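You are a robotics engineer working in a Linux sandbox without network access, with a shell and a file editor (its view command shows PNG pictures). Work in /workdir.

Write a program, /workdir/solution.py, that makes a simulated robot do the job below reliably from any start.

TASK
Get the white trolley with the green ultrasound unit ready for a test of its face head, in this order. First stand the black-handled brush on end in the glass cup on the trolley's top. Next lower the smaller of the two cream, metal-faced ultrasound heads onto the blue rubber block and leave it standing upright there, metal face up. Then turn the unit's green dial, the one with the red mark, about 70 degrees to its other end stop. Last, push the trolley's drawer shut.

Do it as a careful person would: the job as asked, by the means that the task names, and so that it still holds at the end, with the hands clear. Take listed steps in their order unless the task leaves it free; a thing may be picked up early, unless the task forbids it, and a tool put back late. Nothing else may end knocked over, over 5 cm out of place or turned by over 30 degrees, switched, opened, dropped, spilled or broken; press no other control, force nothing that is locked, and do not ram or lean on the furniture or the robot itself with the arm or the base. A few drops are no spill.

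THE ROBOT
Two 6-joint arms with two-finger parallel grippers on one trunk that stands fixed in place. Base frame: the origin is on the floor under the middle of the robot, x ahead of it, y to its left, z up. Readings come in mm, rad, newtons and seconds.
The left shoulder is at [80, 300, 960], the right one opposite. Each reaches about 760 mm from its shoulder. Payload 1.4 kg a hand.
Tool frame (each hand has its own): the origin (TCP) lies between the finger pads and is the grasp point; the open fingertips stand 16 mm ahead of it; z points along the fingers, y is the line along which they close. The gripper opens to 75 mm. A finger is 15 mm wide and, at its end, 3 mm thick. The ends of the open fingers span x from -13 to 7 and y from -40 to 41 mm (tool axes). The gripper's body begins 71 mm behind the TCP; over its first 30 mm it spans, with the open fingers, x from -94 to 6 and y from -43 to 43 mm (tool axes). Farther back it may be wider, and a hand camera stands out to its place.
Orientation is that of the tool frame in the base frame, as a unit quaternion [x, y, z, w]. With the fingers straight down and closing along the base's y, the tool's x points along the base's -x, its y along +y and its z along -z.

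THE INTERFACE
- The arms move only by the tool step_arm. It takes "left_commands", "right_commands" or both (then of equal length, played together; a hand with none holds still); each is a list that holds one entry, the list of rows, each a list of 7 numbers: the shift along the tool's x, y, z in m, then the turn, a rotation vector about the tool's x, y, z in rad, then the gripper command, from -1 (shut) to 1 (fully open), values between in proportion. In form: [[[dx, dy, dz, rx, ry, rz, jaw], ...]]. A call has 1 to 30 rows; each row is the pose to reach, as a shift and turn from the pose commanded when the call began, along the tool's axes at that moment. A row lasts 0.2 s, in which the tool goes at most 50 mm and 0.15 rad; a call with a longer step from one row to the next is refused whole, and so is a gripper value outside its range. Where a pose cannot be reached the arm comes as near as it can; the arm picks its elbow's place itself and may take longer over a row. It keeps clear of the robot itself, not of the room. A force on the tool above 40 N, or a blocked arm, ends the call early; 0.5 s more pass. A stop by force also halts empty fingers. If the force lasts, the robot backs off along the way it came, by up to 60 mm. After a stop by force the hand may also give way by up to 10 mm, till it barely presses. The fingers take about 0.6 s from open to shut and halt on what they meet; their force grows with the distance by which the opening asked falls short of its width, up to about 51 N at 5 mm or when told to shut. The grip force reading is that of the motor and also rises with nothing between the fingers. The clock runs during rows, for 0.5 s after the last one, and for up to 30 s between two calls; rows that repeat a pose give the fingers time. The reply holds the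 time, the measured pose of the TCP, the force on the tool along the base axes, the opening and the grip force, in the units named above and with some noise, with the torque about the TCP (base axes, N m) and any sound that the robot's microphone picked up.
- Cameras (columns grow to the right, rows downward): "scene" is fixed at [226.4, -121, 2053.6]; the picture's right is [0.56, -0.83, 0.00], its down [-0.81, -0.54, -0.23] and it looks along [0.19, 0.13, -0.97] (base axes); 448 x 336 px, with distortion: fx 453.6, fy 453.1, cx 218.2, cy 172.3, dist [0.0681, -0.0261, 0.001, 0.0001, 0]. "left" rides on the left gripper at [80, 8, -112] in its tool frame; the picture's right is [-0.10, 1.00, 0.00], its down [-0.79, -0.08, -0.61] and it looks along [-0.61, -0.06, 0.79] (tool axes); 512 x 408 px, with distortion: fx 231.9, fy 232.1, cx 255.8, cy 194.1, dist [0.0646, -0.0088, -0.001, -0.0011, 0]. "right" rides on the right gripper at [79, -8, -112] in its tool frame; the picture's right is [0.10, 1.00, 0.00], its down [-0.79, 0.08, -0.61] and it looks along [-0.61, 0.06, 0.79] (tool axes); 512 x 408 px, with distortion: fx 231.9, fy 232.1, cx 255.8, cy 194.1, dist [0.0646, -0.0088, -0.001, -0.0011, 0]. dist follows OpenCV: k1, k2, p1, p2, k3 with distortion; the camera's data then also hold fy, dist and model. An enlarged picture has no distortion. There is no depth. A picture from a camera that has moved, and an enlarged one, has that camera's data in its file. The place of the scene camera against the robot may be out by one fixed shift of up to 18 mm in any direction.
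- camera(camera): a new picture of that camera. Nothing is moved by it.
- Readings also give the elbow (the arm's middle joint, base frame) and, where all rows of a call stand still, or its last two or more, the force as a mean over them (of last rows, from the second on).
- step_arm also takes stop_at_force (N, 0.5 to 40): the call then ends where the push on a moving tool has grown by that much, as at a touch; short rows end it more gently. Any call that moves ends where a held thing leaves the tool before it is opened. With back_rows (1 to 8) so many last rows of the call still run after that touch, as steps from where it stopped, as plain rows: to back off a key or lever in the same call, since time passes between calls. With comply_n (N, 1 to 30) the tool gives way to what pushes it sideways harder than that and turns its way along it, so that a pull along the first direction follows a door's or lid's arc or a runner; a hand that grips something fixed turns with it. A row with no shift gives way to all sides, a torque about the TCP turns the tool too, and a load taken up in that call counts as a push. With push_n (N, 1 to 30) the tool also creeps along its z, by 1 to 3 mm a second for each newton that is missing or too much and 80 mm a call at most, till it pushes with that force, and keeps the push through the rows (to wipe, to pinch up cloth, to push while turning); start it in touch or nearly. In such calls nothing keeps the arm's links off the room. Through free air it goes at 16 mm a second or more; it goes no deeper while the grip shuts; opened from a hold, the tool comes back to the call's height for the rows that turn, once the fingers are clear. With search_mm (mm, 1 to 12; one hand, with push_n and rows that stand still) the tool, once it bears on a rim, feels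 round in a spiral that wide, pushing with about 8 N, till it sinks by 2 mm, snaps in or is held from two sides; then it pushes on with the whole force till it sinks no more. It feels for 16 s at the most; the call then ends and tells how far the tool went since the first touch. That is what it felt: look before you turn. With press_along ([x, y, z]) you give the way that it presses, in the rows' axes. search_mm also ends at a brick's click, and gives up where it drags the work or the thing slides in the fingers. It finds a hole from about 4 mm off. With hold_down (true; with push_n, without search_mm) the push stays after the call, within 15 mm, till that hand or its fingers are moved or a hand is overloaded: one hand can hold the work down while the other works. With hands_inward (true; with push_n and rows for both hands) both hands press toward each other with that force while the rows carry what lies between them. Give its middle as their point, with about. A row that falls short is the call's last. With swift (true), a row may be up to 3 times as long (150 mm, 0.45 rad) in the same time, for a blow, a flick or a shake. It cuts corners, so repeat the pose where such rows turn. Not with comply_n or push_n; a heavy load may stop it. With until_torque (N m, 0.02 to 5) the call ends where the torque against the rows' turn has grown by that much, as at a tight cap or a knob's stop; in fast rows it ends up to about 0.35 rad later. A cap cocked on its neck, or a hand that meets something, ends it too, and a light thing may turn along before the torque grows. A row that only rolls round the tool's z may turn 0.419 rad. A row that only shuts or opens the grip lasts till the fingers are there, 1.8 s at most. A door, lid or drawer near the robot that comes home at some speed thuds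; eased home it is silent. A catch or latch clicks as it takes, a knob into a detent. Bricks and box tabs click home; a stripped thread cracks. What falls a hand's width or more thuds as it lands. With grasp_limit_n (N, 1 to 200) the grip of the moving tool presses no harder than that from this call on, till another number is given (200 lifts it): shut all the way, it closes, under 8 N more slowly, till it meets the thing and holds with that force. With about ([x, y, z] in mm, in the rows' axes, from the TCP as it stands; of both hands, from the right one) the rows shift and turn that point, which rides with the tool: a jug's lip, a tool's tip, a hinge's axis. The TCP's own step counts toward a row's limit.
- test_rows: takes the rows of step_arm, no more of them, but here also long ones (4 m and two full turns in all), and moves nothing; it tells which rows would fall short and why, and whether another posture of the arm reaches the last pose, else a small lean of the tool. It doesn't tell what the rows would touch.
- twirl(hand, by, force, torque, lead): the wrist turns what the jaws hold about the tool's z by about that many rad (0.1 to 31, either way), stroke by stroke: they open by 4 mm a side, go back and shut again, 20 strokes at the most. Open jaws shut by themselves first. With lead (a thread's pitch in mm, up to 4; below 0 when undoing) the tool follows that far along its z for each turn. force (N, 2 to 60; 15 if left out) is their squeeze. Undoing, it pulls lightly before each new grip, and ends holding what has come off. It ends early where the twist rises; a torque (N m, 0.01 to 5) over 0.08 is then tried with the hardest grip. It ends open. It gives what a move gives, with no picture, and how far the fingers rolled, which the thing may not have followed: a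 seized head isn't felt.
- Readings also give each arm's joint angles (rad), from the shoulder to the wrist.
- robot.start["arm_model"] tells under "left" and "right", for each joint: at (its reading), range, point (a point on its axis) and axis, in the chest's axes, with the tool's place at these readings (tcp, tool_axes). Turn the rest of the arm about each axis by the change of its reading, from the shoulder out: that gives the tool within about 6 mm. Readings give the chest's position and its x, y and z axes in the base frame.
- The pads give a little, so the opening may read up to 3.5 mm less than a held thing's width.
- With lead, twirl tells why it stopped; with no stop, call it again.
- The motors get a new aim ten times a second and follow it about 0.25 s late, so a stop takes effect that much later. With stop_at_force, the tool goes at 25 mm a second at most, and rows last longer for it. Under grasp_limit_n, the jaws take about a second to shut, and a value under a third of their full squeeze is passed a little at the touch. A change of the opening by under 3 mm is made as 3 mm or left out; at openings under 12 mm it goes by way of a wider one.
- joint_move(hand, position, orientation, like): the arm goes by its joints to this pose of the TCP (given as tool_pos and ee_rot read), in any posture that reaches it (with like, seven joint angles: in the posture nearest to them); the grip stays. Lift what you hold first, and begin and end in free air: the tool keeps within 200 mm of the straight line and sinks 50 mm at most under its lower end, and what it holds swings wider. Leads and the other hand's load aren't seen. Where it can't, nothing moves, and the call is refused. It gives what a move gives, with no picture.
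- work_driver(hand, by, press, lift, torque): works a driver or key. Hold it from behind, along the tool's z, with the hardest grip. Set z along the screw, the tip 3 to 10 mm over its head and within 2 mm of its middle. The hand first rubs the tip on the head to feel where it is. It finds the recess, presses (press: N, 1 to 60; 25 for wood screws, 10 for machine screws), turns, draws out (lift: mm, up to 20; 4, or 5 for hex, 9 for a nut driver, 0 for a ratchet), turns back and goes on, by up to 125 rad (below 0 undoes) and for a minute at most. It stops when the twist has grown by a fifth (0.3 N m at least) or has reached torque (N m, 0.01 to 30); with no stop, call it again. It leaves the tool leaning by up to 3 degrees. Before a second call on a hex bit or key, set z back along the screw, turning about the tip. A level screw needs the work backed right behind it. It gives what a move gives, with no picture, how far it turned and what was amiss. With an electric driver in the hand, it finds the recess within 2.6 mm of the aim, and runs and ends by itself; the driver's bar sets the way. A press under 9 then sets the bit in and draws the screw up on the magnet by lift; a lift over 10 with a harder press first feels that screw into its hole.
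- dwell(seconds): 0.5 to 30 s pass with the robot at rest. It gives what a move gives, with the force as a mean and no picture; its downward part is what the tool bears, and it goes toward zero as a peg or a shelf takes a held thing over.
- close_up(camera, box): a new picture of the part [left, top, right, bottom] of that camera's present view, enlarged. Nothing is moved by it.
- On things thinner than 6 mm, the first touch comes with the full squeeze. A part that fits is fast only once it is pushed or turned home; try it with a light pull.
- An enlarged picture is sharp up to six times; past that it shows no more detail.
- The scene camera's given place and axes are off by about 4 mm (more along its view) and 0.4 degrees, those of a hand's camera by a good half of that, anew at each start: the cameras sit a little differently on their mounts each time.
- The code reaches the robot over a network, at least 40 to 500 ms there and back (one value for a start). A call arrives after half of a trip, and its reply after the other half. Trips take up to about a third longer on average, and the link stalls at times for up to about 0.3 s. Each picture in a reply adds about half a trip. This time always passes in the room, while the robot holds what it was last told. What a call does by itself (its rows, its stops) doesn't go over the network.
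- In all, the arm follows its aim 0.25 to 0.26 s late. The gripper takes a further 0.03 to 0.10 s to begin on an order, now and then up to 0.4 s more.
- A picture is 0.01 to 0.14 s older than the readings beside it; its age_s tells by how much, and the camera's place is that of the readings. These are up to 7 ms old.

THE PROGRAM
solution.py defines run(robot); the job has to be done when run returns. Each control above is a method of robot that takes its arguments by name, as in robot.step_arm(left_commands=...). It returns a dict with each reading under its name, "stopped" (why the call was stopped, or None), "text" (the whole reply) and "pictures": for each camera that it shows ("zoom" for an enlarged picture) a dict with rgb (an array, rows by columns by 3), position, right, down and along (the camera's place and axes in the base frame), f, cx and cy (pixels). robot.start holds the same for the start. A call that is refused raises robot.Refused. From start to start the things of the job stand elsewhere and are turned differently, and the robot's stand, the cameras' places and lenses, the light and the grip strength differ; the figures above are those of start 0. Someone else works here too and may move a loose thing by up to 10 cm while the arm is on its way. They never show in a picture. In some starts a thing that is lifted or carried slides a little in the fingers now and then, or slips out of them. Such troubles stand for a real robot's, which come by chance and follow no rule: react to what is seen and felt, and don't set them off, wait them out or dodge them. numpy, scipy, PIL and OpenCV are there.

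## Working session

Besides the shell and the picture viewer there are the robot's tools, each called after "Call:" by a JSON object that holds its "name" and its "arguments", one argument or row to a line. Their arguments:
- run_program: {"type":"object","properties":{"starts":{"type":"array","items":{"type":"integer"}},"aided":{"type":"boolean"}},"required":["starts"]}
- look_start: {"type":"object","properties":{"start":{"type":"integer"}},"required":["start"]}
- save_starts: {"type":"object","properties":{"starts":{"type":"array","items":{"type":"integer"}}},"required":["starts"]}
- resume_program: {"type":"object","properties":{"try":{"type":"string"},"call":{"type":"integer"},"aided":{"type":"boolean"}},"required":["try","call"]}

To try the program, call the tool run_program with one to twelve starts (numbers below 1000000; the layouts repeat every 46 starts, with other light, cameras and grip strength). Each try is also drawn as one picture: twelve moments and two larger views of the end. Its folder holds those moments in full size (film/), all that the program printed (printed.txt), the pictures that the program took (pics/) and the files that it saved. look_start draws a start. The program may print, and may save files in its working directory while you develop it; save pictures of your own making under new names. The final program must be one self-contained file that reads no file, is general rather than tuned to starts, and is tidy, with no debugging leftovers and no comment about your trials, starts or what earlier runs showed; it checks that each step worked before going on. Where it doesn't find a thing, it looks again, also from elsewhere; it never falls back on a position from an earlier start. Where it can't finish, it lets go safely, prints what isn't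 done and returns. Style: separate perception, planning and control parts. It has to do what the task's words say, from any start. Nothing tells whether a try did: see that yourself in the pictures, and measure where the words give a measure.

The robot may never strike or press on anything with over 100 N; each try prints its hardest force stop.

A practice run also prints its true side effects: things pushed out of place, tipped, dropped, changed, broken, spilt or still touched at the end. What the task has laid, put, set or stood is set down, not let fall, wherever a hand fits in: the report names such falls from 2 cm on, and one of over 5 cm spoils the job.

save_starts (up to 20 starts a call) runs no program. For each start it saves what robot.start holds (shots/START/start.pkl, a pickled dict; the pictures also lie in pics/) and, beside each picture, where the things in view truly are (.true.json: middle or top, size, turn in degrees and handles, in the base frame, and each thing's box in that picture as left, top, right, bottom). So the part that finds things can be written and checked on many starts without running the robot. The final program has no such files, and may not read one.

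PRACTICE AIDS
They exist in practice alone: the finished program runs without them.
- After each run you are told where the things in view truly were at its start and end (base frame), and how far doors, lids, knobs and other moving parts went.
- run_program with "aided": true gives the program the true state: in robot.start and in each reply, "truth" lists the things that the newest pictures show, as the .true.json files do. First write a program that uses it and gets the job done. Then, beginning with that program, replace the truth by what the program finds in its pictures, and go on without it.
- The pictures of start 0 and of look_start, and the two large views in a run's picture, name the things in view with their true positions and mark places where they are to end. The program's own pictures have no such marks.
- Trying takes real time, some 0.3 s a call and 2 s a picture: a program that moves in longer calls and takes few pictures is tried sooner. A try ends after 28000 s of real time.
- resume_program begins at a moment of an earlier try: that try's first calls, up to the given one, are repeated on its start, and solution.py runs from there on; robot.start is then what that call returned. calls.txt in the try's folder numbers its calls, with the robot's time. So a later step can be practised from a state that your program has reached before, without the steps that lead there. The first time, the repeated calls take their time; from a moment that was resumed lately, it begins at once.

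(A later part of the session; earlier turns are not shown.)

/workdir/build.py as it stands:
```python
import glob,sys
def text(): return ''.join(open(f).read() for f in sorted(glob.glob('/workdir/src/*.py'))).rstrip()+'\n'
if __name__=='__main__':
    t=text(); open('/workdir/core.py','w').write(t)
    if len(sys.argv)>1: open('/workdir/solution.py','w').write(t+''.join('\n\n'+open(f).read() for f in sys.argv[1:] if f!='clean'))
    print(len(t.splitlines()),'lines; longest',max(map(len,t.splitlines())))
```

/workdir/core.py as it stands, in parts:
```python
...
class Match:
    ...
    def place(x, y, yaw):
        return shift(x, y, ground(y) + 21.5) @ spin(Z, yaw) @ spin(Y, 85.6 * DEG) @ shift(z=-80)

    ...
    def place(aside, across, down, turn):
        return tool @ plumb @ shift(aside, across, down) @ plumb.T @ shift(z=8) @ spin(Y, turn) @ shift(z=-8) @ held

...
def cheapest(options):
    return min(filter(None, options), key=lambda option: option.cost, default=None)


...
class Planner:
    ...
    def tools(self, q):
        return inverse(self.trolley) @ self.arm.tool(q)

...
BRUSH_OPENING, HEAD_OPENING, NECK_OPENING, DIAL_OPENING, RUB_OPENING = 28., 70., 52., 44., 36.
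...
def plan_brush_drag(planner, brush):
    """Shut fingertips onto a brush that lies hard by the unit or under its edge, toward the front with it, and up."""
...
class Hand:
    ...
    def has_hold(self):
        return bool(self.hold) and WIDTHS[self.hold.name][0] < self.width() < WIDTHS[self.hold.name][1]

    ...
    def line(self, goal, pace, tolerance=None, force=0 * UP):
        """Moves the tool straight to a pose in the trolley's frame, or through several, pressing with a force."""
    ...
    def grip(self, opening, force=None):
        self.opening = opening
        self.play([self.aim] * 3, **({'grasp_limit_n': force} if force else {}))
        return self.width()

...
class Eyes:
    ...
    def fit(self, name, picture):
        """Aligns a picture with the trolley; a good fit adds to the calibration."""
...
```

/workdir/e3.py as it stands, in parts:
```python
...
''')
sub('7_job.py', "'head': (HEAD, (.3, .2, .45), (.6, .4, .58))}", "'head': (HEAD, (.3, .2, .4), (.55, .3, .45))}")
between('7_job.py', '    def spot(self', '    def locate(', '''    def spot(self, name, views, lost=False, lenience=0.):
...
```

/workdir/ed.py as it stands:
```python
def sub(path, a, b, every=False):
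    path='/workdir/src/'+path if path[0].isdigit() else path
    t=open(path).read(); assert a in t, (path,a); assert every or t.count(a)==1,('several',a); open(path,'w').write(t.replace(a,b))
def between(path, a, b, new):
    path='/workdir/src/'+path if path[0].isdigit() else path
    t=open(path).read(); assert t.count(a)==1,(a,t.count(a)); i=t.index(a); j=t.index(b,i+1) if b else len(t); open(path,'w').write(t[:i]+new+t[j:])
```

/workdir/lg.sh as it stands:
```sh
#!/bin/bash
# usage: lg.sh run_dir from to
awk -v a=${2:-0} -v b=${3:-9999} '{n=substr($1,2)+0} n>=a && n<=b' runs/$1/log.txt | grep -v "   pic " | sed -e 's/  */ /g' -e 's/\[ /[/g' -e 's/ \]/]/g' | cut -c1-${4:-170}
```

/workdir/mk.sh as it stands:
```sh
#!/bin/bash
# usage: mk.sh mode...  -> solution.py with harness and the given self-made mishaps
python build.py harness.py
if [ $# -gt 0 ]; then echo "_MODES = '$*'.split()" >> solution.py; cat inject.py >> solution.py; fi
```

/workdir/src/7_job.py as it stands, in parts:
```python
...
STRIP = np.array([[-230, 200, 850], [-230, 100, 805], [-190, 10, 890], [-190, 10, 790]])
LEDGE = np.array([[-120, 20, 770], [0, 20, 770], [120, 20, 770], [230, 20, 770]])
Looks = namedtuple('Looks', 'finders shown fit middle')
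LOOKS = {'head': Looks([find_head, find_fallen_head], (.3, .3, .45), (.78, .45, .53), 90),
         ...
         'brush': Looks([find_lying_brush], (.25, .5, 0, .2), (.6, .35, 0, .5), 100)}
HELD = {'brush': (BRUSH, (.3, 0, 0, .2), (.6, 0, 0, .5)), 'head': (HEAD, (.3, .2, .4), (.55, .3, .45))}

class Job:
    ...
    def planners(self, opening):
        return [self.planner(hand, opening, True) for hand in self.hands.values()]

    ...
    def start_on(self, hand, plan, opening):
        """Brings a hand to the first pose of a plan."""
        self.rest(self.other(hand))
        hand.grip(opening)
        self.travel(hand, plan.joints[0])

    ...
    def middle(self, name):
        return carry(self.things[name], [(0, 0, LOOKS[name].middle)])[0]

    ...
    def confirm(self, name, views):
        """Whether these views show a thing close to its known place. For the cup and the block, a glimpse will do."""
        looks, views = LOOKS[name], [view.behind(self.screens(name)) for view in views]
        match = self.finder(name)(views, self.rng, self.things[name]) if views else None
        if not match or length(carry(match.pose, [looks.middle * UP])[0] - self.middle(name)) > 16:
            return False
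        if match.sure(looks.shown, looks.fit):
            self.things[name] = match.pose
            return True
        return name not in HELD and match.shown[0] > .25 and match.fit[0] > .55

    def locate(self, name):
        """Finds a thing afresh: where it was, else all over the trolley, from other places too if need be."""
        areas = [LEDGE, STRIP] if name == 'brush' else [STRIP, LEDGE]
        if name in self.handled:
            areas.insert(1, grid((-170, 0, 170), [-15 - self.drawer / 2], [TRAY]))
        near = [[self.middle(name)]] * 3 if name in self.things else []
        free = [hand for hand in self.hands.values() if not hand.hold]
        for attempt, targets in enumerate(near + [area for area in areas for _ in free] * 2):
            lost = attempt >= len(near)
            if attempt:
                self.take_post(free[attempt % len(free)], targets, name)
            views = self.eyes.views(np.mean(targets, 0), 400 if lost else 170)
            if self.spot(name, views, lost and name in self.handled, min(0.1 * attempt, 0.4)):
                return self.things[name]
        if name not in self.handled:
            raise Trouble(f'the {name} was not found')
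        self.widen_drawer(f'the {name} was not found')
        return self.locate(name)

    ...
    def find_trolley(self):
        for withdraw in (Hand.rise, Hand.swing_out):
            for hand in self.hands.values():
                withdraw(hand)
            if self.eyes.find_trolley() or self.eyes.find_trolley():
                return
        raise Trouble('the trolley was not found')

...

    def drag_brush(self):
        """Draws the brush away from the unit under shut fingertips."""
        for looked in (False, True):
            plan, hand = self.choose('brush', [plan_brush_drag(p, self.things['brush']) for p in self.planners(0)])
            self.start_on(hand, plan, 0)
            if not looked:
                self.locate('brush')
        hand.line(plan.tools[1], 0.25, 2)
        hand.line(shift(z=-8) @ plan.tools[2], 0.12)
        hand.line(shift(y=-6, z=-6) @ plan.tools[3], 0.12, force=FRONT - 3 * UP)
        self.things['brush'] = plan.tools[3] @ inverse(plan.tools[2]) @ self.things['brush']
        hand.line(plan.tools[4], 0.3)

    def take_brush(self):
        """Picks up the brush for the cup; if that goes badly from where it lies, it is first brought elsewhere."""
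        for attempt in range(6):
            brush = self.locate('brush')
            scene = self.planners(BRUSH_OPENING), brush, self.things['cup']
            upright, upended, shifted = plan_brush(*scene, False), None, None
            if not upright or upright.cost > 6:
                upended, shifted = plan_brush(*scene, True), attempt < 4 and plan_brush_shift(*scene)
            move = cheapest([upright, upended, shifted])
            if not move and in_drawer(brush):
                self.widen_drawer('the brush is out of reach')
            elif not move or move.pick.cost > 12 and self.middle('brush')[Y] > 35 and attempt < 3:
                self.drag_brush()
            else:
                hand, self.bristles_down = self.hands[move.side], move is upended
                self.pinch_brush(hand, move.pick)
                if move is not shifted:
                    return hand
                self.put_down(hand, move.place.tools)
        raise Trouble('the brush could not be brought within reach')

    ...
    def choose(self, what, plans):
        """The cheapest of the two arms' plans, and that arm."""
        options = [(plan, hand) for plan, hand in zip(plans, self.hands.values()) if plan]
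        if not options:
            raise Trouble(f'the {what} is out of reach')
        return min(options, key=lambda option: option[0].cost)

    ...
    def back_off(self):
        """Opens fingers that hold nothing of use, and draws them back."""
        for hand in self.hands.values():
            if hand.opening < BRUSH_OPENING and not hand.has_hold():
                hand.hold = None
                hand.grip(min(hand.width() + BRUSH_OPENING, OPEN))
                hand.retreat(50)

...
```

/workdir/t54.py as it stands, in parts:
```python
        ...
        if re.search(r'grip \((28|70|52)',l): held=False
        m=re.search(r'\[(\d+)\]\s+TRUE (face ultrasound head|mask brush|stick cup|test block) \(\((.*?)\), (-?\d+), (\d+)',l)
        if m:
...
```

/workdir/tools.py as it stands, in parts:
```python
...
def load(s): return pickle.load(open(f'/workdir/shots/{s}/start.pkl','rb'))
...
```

```bash
cd /workdir && cat > e4.py <<'EOF'
from ed import *
between('7_job.py', "Looks = namedtuple(", "HELD = {", '''UNDER_EDGE = LEDGE + (0, 60, 0)
Looks = namedtuple('Looks', 'finders shown fit glimpse middle')
LOOKS = {'head': Looks([find_head, find_fallen_head], (.3, .3, .45), (.78, .45, .53), np.inf, 90),
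         'block': Looks([find_block], .55, .75, .55, 30),
         'cup': Looks([find_cup], (.75, .4, .7), (.72, 0, .58), .55, 60),
         'brush': Looks([find_lying_brush], (.25, .3, 0, .2), (.6, .35, 0, .5), .85, 100)}
''')
sub('7_job.py', '''"""Whether these views show a thing close to its known place. For the cup and the block, a glimpse will do."""''',
 '''"""Whether these views show a thing close to its known place. A clear sight, unlike a glimpse, refines that."""''')
sub('7_job.py', "return name not in HELD and match.shown[0] > .25 and match.fit[0] > .55", "return match.shown[0] > .25 and match.fit[0] > looks.glimpse")
sub('7_job.py', "areas = [LEDGE, STRIP] if name == 'brush' else [STRIP, LEDGE]", "areas = [np.r_[LEDGE, UNDER_EDGE], STRIP] if name == 'brush' else [STRIP, LEDGE]")
between('7_job.py', '    def drag_brush(self):', '        hand.line(plan.tools[1], 0.25, 2)', '''    def brush_drags(self):
        return [plan_brush_drag(planner, self.things['brush']) for planner in self.planners(0)]

    def drag_brush(self):
        """Draws the brush away from the unit under shut fingertips."""
        for looked in (False, True):
            plan, hand = self.choose('brush', self.brush_drags())
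            self.start_on(hand, plan, 0)
            if not looked:
                self.locate('brush')
''')
sub('7_job.py', '''            move = cheapest([upright, upended, shifted])
''', '''            move = cheapest([upright, upended, shifted])
            cramped = move and (move is upended or move.pick.cost > 12) and self.middle('brush')[Y] > 35
''')
sub('7_job.py', "elif not move or move.pick.cost > 12 and self.middle('brush')[Y] > 35 and attempt < 3:", "elif not move or cramped and attempt < 3 and any(self.brush_drags()):")
EOF
python e4.py; python build.py; cat t10.py; ./lg.sh 026_start177 30 125 170 | grep -v "align\|plan_view\|settle\|find_head\|travel\|line" | sed -e 's/ultrasound //' | head -70
```

```text
2133 lines; longest 120
from t6 import *
import core
def setup(s):
    F=frame(s); th=things_of(s); cal=Calibration(F,arms,{'scene':pose(place=load(s%46)['pictures']['scene']['position'])})
    P=lambda w,th,d=100:[Planner(a,cal,obstacles(th,d),(o,o.rest),w) for a,o in zip(arms.values(),list(arms.values())[::-1])]
    return th,P
if __name__=='__main__':
  for s in map(int,sys.argv[1:]):
    th,P=setup(s)
    for p in P(28,th):
      for bd in (0,1):
        for flip in (0,np.pi):
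          for grip in (95,108,125):
            row=''
            for tilt in range(-30,61,10):
                lean=np.arange(-50,51,5)*DEG
                axis = th['brush'] @ brush_end(bd) @ shift(z=grip)
                axis = facing(axis[:3, 3], axis[:3, Z], -UP) @ spin(Z, lean)
                hand = spin(Y, np.pi / 2 + tilt*DEG) @ spin(Z, flip) @ shift(x=1, z=-FINGERTIP)
                lowest = carry(axis @ hand, grid((-8, 6), (-8, 8), [FINGERTIP]))[..., Z].min(1)
                grasps = axis @ shift(x=(lowest - axis[:, Z, 3] + 5) / np.cos(lean)) @ hand
                q,sp=p.joints(grasps); ok=sp>0
                if ok.any(): ok&=p.clearance(q,('board','brush','drawer'))>4
                if ok.any():
                    k=np.where(ok)[0][np.abs(lean[ok]).argmin()]
                    pl=plan_brush_place(p,th['cup'],inverse(grasps[k])@th['brush'],bd)
                    row+=' %d:L%d%s'%(tilt,round(lean[k]/DEG),'/P%.0f'%pl.clearance if pl else '')
            if row: print(s,p.arm.side,'bd',bd,'flip',int(flip>0),'grip',grip,row)
[30] find_lying_brush Match(v[-11.37, 24.25, 3.18] z770 s[99 99 99 79] f[85 82 74 76] e1529) 
[30] plan_brush_shift Move(c8.8 right Plan(c3.2 clr19 p[30.8 19.7 782.9] z[-1.5 42.2 -90.6]) Plan(c2.0 clr21 p[102. 3.4 782.8] z[-0. 34.2 -94.])) 
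[31] grip (28.0,) right at [50.3 -308.5 838.7] w28.3 F[1.8 -1.5 -0.3] 4.8s
[33] find_lying_brush Match(v[-11.45, 23.79, 3.21] z770 s[78 99 85 57] f[87 95 99 76] e3041) 
[35] find_lying_brush Match(v[-12.09, 23.64, 3.19] z770 s[99 99 92 51] f[97 97 99 83] e3623) 
[37] grip (15,) right at [31.1 22.3 786.9] w15.3 F[-2.5 -0.9 2.5] 
[39] TRUE mask brush ((28, 27, 772), 182, 24)
[39] grip (0, 35) right at [31.4 21.4 784.2] w8.5 F[-5.6 -2.7 5.4] 2.5s
[40] TRUE mask brush ((27, 7, 834), 183, 23)
[40] pinch_brush bd0 Plan(c3.2 clr19 p[30.8 19.7 782.9] z[-1.5 42.2 -90.6]) 30.1s
[41] TRUE mask brush ((99, -6, 837), 180, 20)
[42] TRUE mask brush ((100, 8, 782), 180, 20)
[43] TRUE mask brush ((98, 9, 778), 180, 21)
[44] TRUE mask brush ((98, 9, 772), 180, 21)
[45] TRUE mask brush ((98, 12, 770), 180, 0)
[45] grip (28.0,) right at [101.1 5.8 786.] w28.3 F[-4.7 -1. 4.] 2.1s
[49] find_lying_brush Match(v[57.99, 10.92, 3.15] z770 s[99 99 99 71] f[98 95 99 83] e4444) 
[50] grip (28.0,) right at [99.8 -16.2 835.7] w28.3 F[6.4 1.2 -1.] 3.1s
[53] find_lying_brush Match(v[58.25, 11.17, 3.14] z770 s[74 99 99 60] f[96 85 99 82] e3862) 
[56] find_lying_brush Match(v[58.34, 11.4, 3.15] z770 s[72 99 99 58] f[95 94 93 81] e4223) 
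[58] TRUE mask brush ((99, 16, 770), 178, 0)
[58] grip (15,) right at [61.4 11.7 784.1] w15.1 F[-4.4 -2.2 3.1] 2.3s
[60] TRUE mask brush ((99, 16, 772), 180, 22)
[60] grip (0, 35) right at [61. 9.7 782.8] w8.5 F[-0.1 0.1 5.1] 2.3s
[61] TRUE mask brush ((91, -4, 833), 180, 20)
[61] pinch_brush bd0 Plan(c3.0 clr15 p[60.2 5.9 783.8] z[17.2 33.8 -92.5]) 35.0s
[62] TRUE mask brush ((-237, -45, 893), 136, 41)
[63] TRUE mask brush ((-221, 206, 975), 154, 89)
[65] find_held Match(v[2.46, -0.39, 0.01, -0.05] z887 s[86 0 33 44] f[77 0 47 76] e972) 2.0s
[65] find_cup Match(v[-214.76, 199.52] z765 s[73 69 51] f[82 96 65] e1805) 
[66] TRUE mask brush ((-219, 205, 866), 126, 86)
[67] TRUE mask brush ((-216, 223, 854), 93, 73)
[67] grip (28.0,) right at [-219.1 195.9 903.5] w28.3 F[-0.1 0.8 2.7] 2.2s
[71] find_standing_brush Match(v[2.22, -3.81, 0.57, 21.7] z774 s[99 99 99 68] f[44 81 92 72] e4297) 2.6s
[73] plan_head Move(c1.0 right Plan(c0.2 clr18 p[-106.9 18. 878.5] z[0. 70.7 -70.7]) Plan(c0.8 clr11 p[-230.9 38.4 967.5] z[0. 70.7 -70.7])) 
[74] grip (70.0,) right at [-224.2 137.8 916.3] w69.8 F[2.7 2.9 -0.6] 2.4s
[80] grip (0, 35) right at [-106.2 18.3 879.8] w48.4 F[-2.7 -3. 0.1] 2.5s
[81] REPLY stopped in row 7 (right hand): the held thing left the tool; the commanded pose is now the measured one None []
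[81] TRUE face head ((-107, 23, 834), -90, 0)
[81] PRINT Setback: the right arm was stopped: stopped in row 7 (right hand): the held thing left the tool; the commanded pose is now the measured one
[82] grip (28.0,) right at [-106.2 26.4 926.1] w28.1 F[0.3 -0.1 0.2] 
[86] find_fallen_head Match(v[-191.38, 325.39, 4.47] z780 s[99 99 129] f[72 0 66] e795) 5.6s
[86] plan_head Move(c1.0 right Plan(c0.3 clr17 p[-107.3 19.3 878.5] z[0. 70.7 -70.7]) Plan(c0.8 clr11 p[-230.9 38.4 967.5] z[0. 70.7 -70.7])) 
[87] grip (70.0,) right at [-107.1 -11.5 958.2] w70.3 F[2.6 4.1 -0.1] 7.6s
[94] grip (0, 35) right at [-107.3 19.9 879.5] w48.4 F[-2.5 -1.8 -0.1] 2.7s
[95] REPLY stopped in row 10 (right hand): the held thing left the tool; the commanded pose is now the measured one None []
[95] TRUE face head ((-108, 30, 834), -93, 1)
[95] PRINT Setback: the right arm was stopped: stopped in row 10 (right hand): the held thing left the tool; the commanded pose is now the measured one
[96] TRUE face head ((-108, 32, 834), -93, 0)
[97] PRINT Setback: the head is not in the fingers
[98] grip (28.8,) right at [-107.3 25. 959.1] w28.6 F[1.4 0.4 -1.] 
[102] find_fallen_head Match(v[-191.99, 325.34, 4.48] z780 s[99 99 129] f[70 0 66] e821) 6.3s
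[102] plan_head Move(c2.1 right Plan(c1.3 clr12 p[-107.6 29.7 878.2] z[0. 81.9 -57.4]) Plan(c0.8 clr11 p[-230.9 31.6 957.2] z[0. 81.9 -57.4])) 
[103] grip (70.0,) right at [-107.4 -12.1 989.4] w70.3 F[1.6 2.5 0.4] 7.3s
[110] TRUE face head ((-109, 31, 834), -93, 0)
[110] grip (0, 35) right at [-108. 27.5 878.2] w48.4 F[-3. -3.2 0.6] 2.5s
[111] TRUE face head ((-109, 25, 898), -93, 1)
[112] find_held Match(v[-0.52, 0.1, 0.62, -0.0] z828 s[87 75 68] f[99 98 73] e3238) 
[113] TRUE face head ((-108, 26, 901), -93, 1)
[114] TRUE face head ((-107, 21, 896), -94, 0)
[115] TRUE face head ((-231, 96, 900), -106, 2)
[116] TRUE face head ((-231, 97, 895), -106, 1)
[120] find_held Match(v[-0.37, -0.21, 1.86, -0.04] z826 s[94 73 81] f[97 78 69] e5411) 
[120] find_block Match(v[-235.17, 96.23, -0.0] z765 s[49] f[99] e1013) 
[120] review_head off 4.9 lean 2.4 4.9s
[121] TRUE face head ((-232, 98, 870), -106, 1)
[124] find_held Match(v[-0.28, -0.09, -0.09, 0.01] z801 s[93 74 78] f[96 81 70] e5170) 
[124] find_block Match(v[-230.78, 95.85, -0.01] z765 s[36] f[91] e822) 
[124] review_head off 5.8 lean 2.1 3.0s
[125] TRUE face head ((-231, 98, 870), -106, 0)
```

```bash
cd /workdir && cat > t55.py <<'EOF'
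import pickle,sys,re
for run in sys.argv[1:]:
    rec=pickle.load(open('runs/%s/rec.pkl'%run,'rb'))
    for k,(n,kw,r) in enumerate(rec):
        if kw.get('grasp_limit_n')==35:
            s='left' if 'left_commands' in kw else 'right'
            r2=rec[k+1][2]
            print(run,k,s,r[s+'_grip_width'],r[s+'_finger_force'],'t',r['time'],'| next',r2[s+'_grip_width'],r2[s+'_finger_force'],r2['time'],(r2['stopped'] or '')[:20])
    del rec
EOF
python t55.py 026_start177 025_start149 025_start161 026_start161 026_start178 026_start183; ./lg.sh 026_start161 60 95 170 | grep -v "align\|plan_view\|settle\|find_head\|travel" | sed -e 's/ultrasound //' | head -50
```

```text
026_start177 39 right 8.5 40.1 t 90.8 | next 8.5 39.6 93.8 
026_start177 60 right 8.5 40.0 t 132.4 | next 8.5 39.6 135.4 
026_start177 80 right 48.4 33.1 t 177.8 | next 0.0 41.8 181.1 stopped in row 7 (ri
026_start177 94 right 48.4 32.8 t 205.4 | next 28.5 0.0 208.1 stopped in row 10 (r
026_start177 110 right 48.4 34.0 t 236.0 | next 48.4 33.1 238.9 
025_start149 39 right 8.6 34.9 t 83.3 | next 8.2 26.5 86.3 
025_start149 68 left 48.8 29.8 t 141.9 | next 48.8 29.8 144.6 
025_start149 86 left 48.8 32.4 t 174.4 | next 48.8 32.5 177.1 
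025_start161 48 right 8.1 38.9 t 99.5 | next 8.1 38.8 102.5 
025_start161 70 left 48.6 31.1 t 150.1 | next 48.8 31.4 152.7 
025_start161 141 right 32.8 31.4 t 321.1 | next 32.8 30.9 325.8 
025_start161 196 left 31.7 31.1 t 452.1 | next 31.7 30.1 456.7 
025_start161 225 right 32.8 28.7 t 542.0 | next 0.0 5.2 545.0 stopped in row 10 (r
025_start161 254 right 32.8 31.3 t 609.0 | next 32.6 31.1 613.7 
026_start161 39 right 8.6 33.4 t 88.0 | next 8.6 32.9 90.8 
026_start161 60 left 48.8 31.1 t 136.7 | next 48.8 32.2 139.5 
026_start178 40 right 8.4 37.1 t 91.3 | next 8.4 37.5 94.2 
026_start178 62 left 48.8 31.6 t 142.9 | next 48.8 31.0 145.8 
026_start183 56 right 9.2 35.0 t 135.0 | next 8.2 42.9 138.3 
026_start183 80 left 48.3 33.5 t 200.4 | next 48.3 34.2 203.5 
[60] grip (0, 35) left at [-192.2 9.9 879.4] w48.8 F[-1.9 1.5 0.5] 2.7s
[61] TRUE face head ((-190, 13, 896), -90, 1)
[61] line left at [-191.4 11. 941.7] miss [0.8 1.2 -0.4] [0. -0.4 0.] w48.8 F[0.4 1.2 -3.4] 4.4s
[62] find_held Match(v[-0.42, 1.1, 1.42, 0.02] z826 s[97 75 71] f[99 93 61] e2282) 
[63] TRUE face head ((-188, 14, 899), -90, 2)
[63] line left at [-191. 12. 944.5] miss [0.9 1.2 1.] [0.2 -0.4 0.1] w48.8 F[2.7 -1.7 -0.9] 3.7s
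[64] TRUE face head ((-229, 93, 899), -105, 2)
[64] line left at [-232.7 91.1 944.4] miss [1.6 -1.1 0.9] [0.1 -0.2 0.2] w48.8 F[-3.7 1.1 -2.2] 5.5s
[68] find_held Match(v[2.44, 0.19, -0.83, -0.01] z830 s[96 72 101] f[95 76 64] e4161) 
[68] find_block Match(v[-231.72, 94.48, 0.03] z765 s[97] f[95] e2362) 
[68] review_head off 3.1 lean 1.1 3.9s
[69] TRUE face head ((-228, 95, 870), -105, 2)
[69] line left at [-231.3 92.4 915.6] miss [1.2 0.7 2.] [0.3 -0.5 -0.3] w48.8 F[1.8 -0.1 1.9] 6.4s
[70] line left at [-231.2 93.1 915.] miss [1.3 1.3 1.4] [0.2 -0.5 -0.] w48.8 F[-4. 1.3 3.5] 3.6s
[71] TRUE face head ((-228, 94, 870), -105, 1)
[72] find_held Match(v[-0.1, -0.15, 0.09, 0.01] z801 s[96 72 101] f[91 75 65] e4088) 
[72] find_block Match(v[-231.64, 95.24, 0.0] z765 s[72] f[95] e2396) 
[72] review_head off 3.9 lean 0.8 3.1s
[73] TRUE face head ((-230, 95, 870), -105, 0)
[73] grip (70.0,) left at [-233.5 91.5 911.5] w69.7 F[-1.9 1.5 -0.2] 4.7s
[79] find_mark None 
[86] find_mark -0.60 
[86] plan_dial None 
[86] plan_dial Plan(c0.2 clr6 p[169.3 -8.5 852.3] z[-0. 100. 0.]) 
[87] grip (44.0,) right at [176.2 -92.3 997.5] w44.4 F[-6.7 0.5 -1.6] 
[89] line right at [171.5 14.5 855.] miss [0.8 -0. 2.7] [0.2 -0.1 0.2] w44.4 F[-4.4 -0.5 1.5] 2.0s
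[92] line right at [170. 37.4 853.1] miss [-0.6 0.9 0.9] [-0. -0. 0.1] w44.4 F[-4.1 -1.4 3.4] 3.8s
[93] grip (0, 25) right at [170.2 37.5 853.3] w24.9 F[-2.8 -0.4 3.5] 2.8s
[94] REPLY None click []
[94] TRUE unit head dial 70.0
[94] line right at [171.6 37. 853.2] miss [2.3 0.5 0.9] [0.3 -1.2 -0.] w24.6 F[-5. 0.4 2.5] 10.1s
[95] grip (44.0,) right at [171. 37.1 853.7] w43.6 F[-3.4 -0.1 3.3] 
```

```bash
cd /workdir && cat > e5.py <<'EOF'
from ed import *
sub('7_job.py', '''        for hand in self.hands.values():
            if hand.opening < BRUSH_OPENING and not hand.has_hold():
''', '''        for hand in self.hands.values():
            if hand.has_hold():
                hand.grip(0)
            if hand.opening < BRUSH_OPENING and not hand.has_hold():
''')
sub('7_job.py', '"""Opens fingers that hold nothing of use, and draws them back."""', '"""Opens fingers that, given time to shut, hold nothing of use, and draws them back."""')
EOF
python e5.py; ./mk.sh; rm -f runs/023*/rec.pkl runs/024*/rec.pkl
```

```text
2135 lines; longest 120
```

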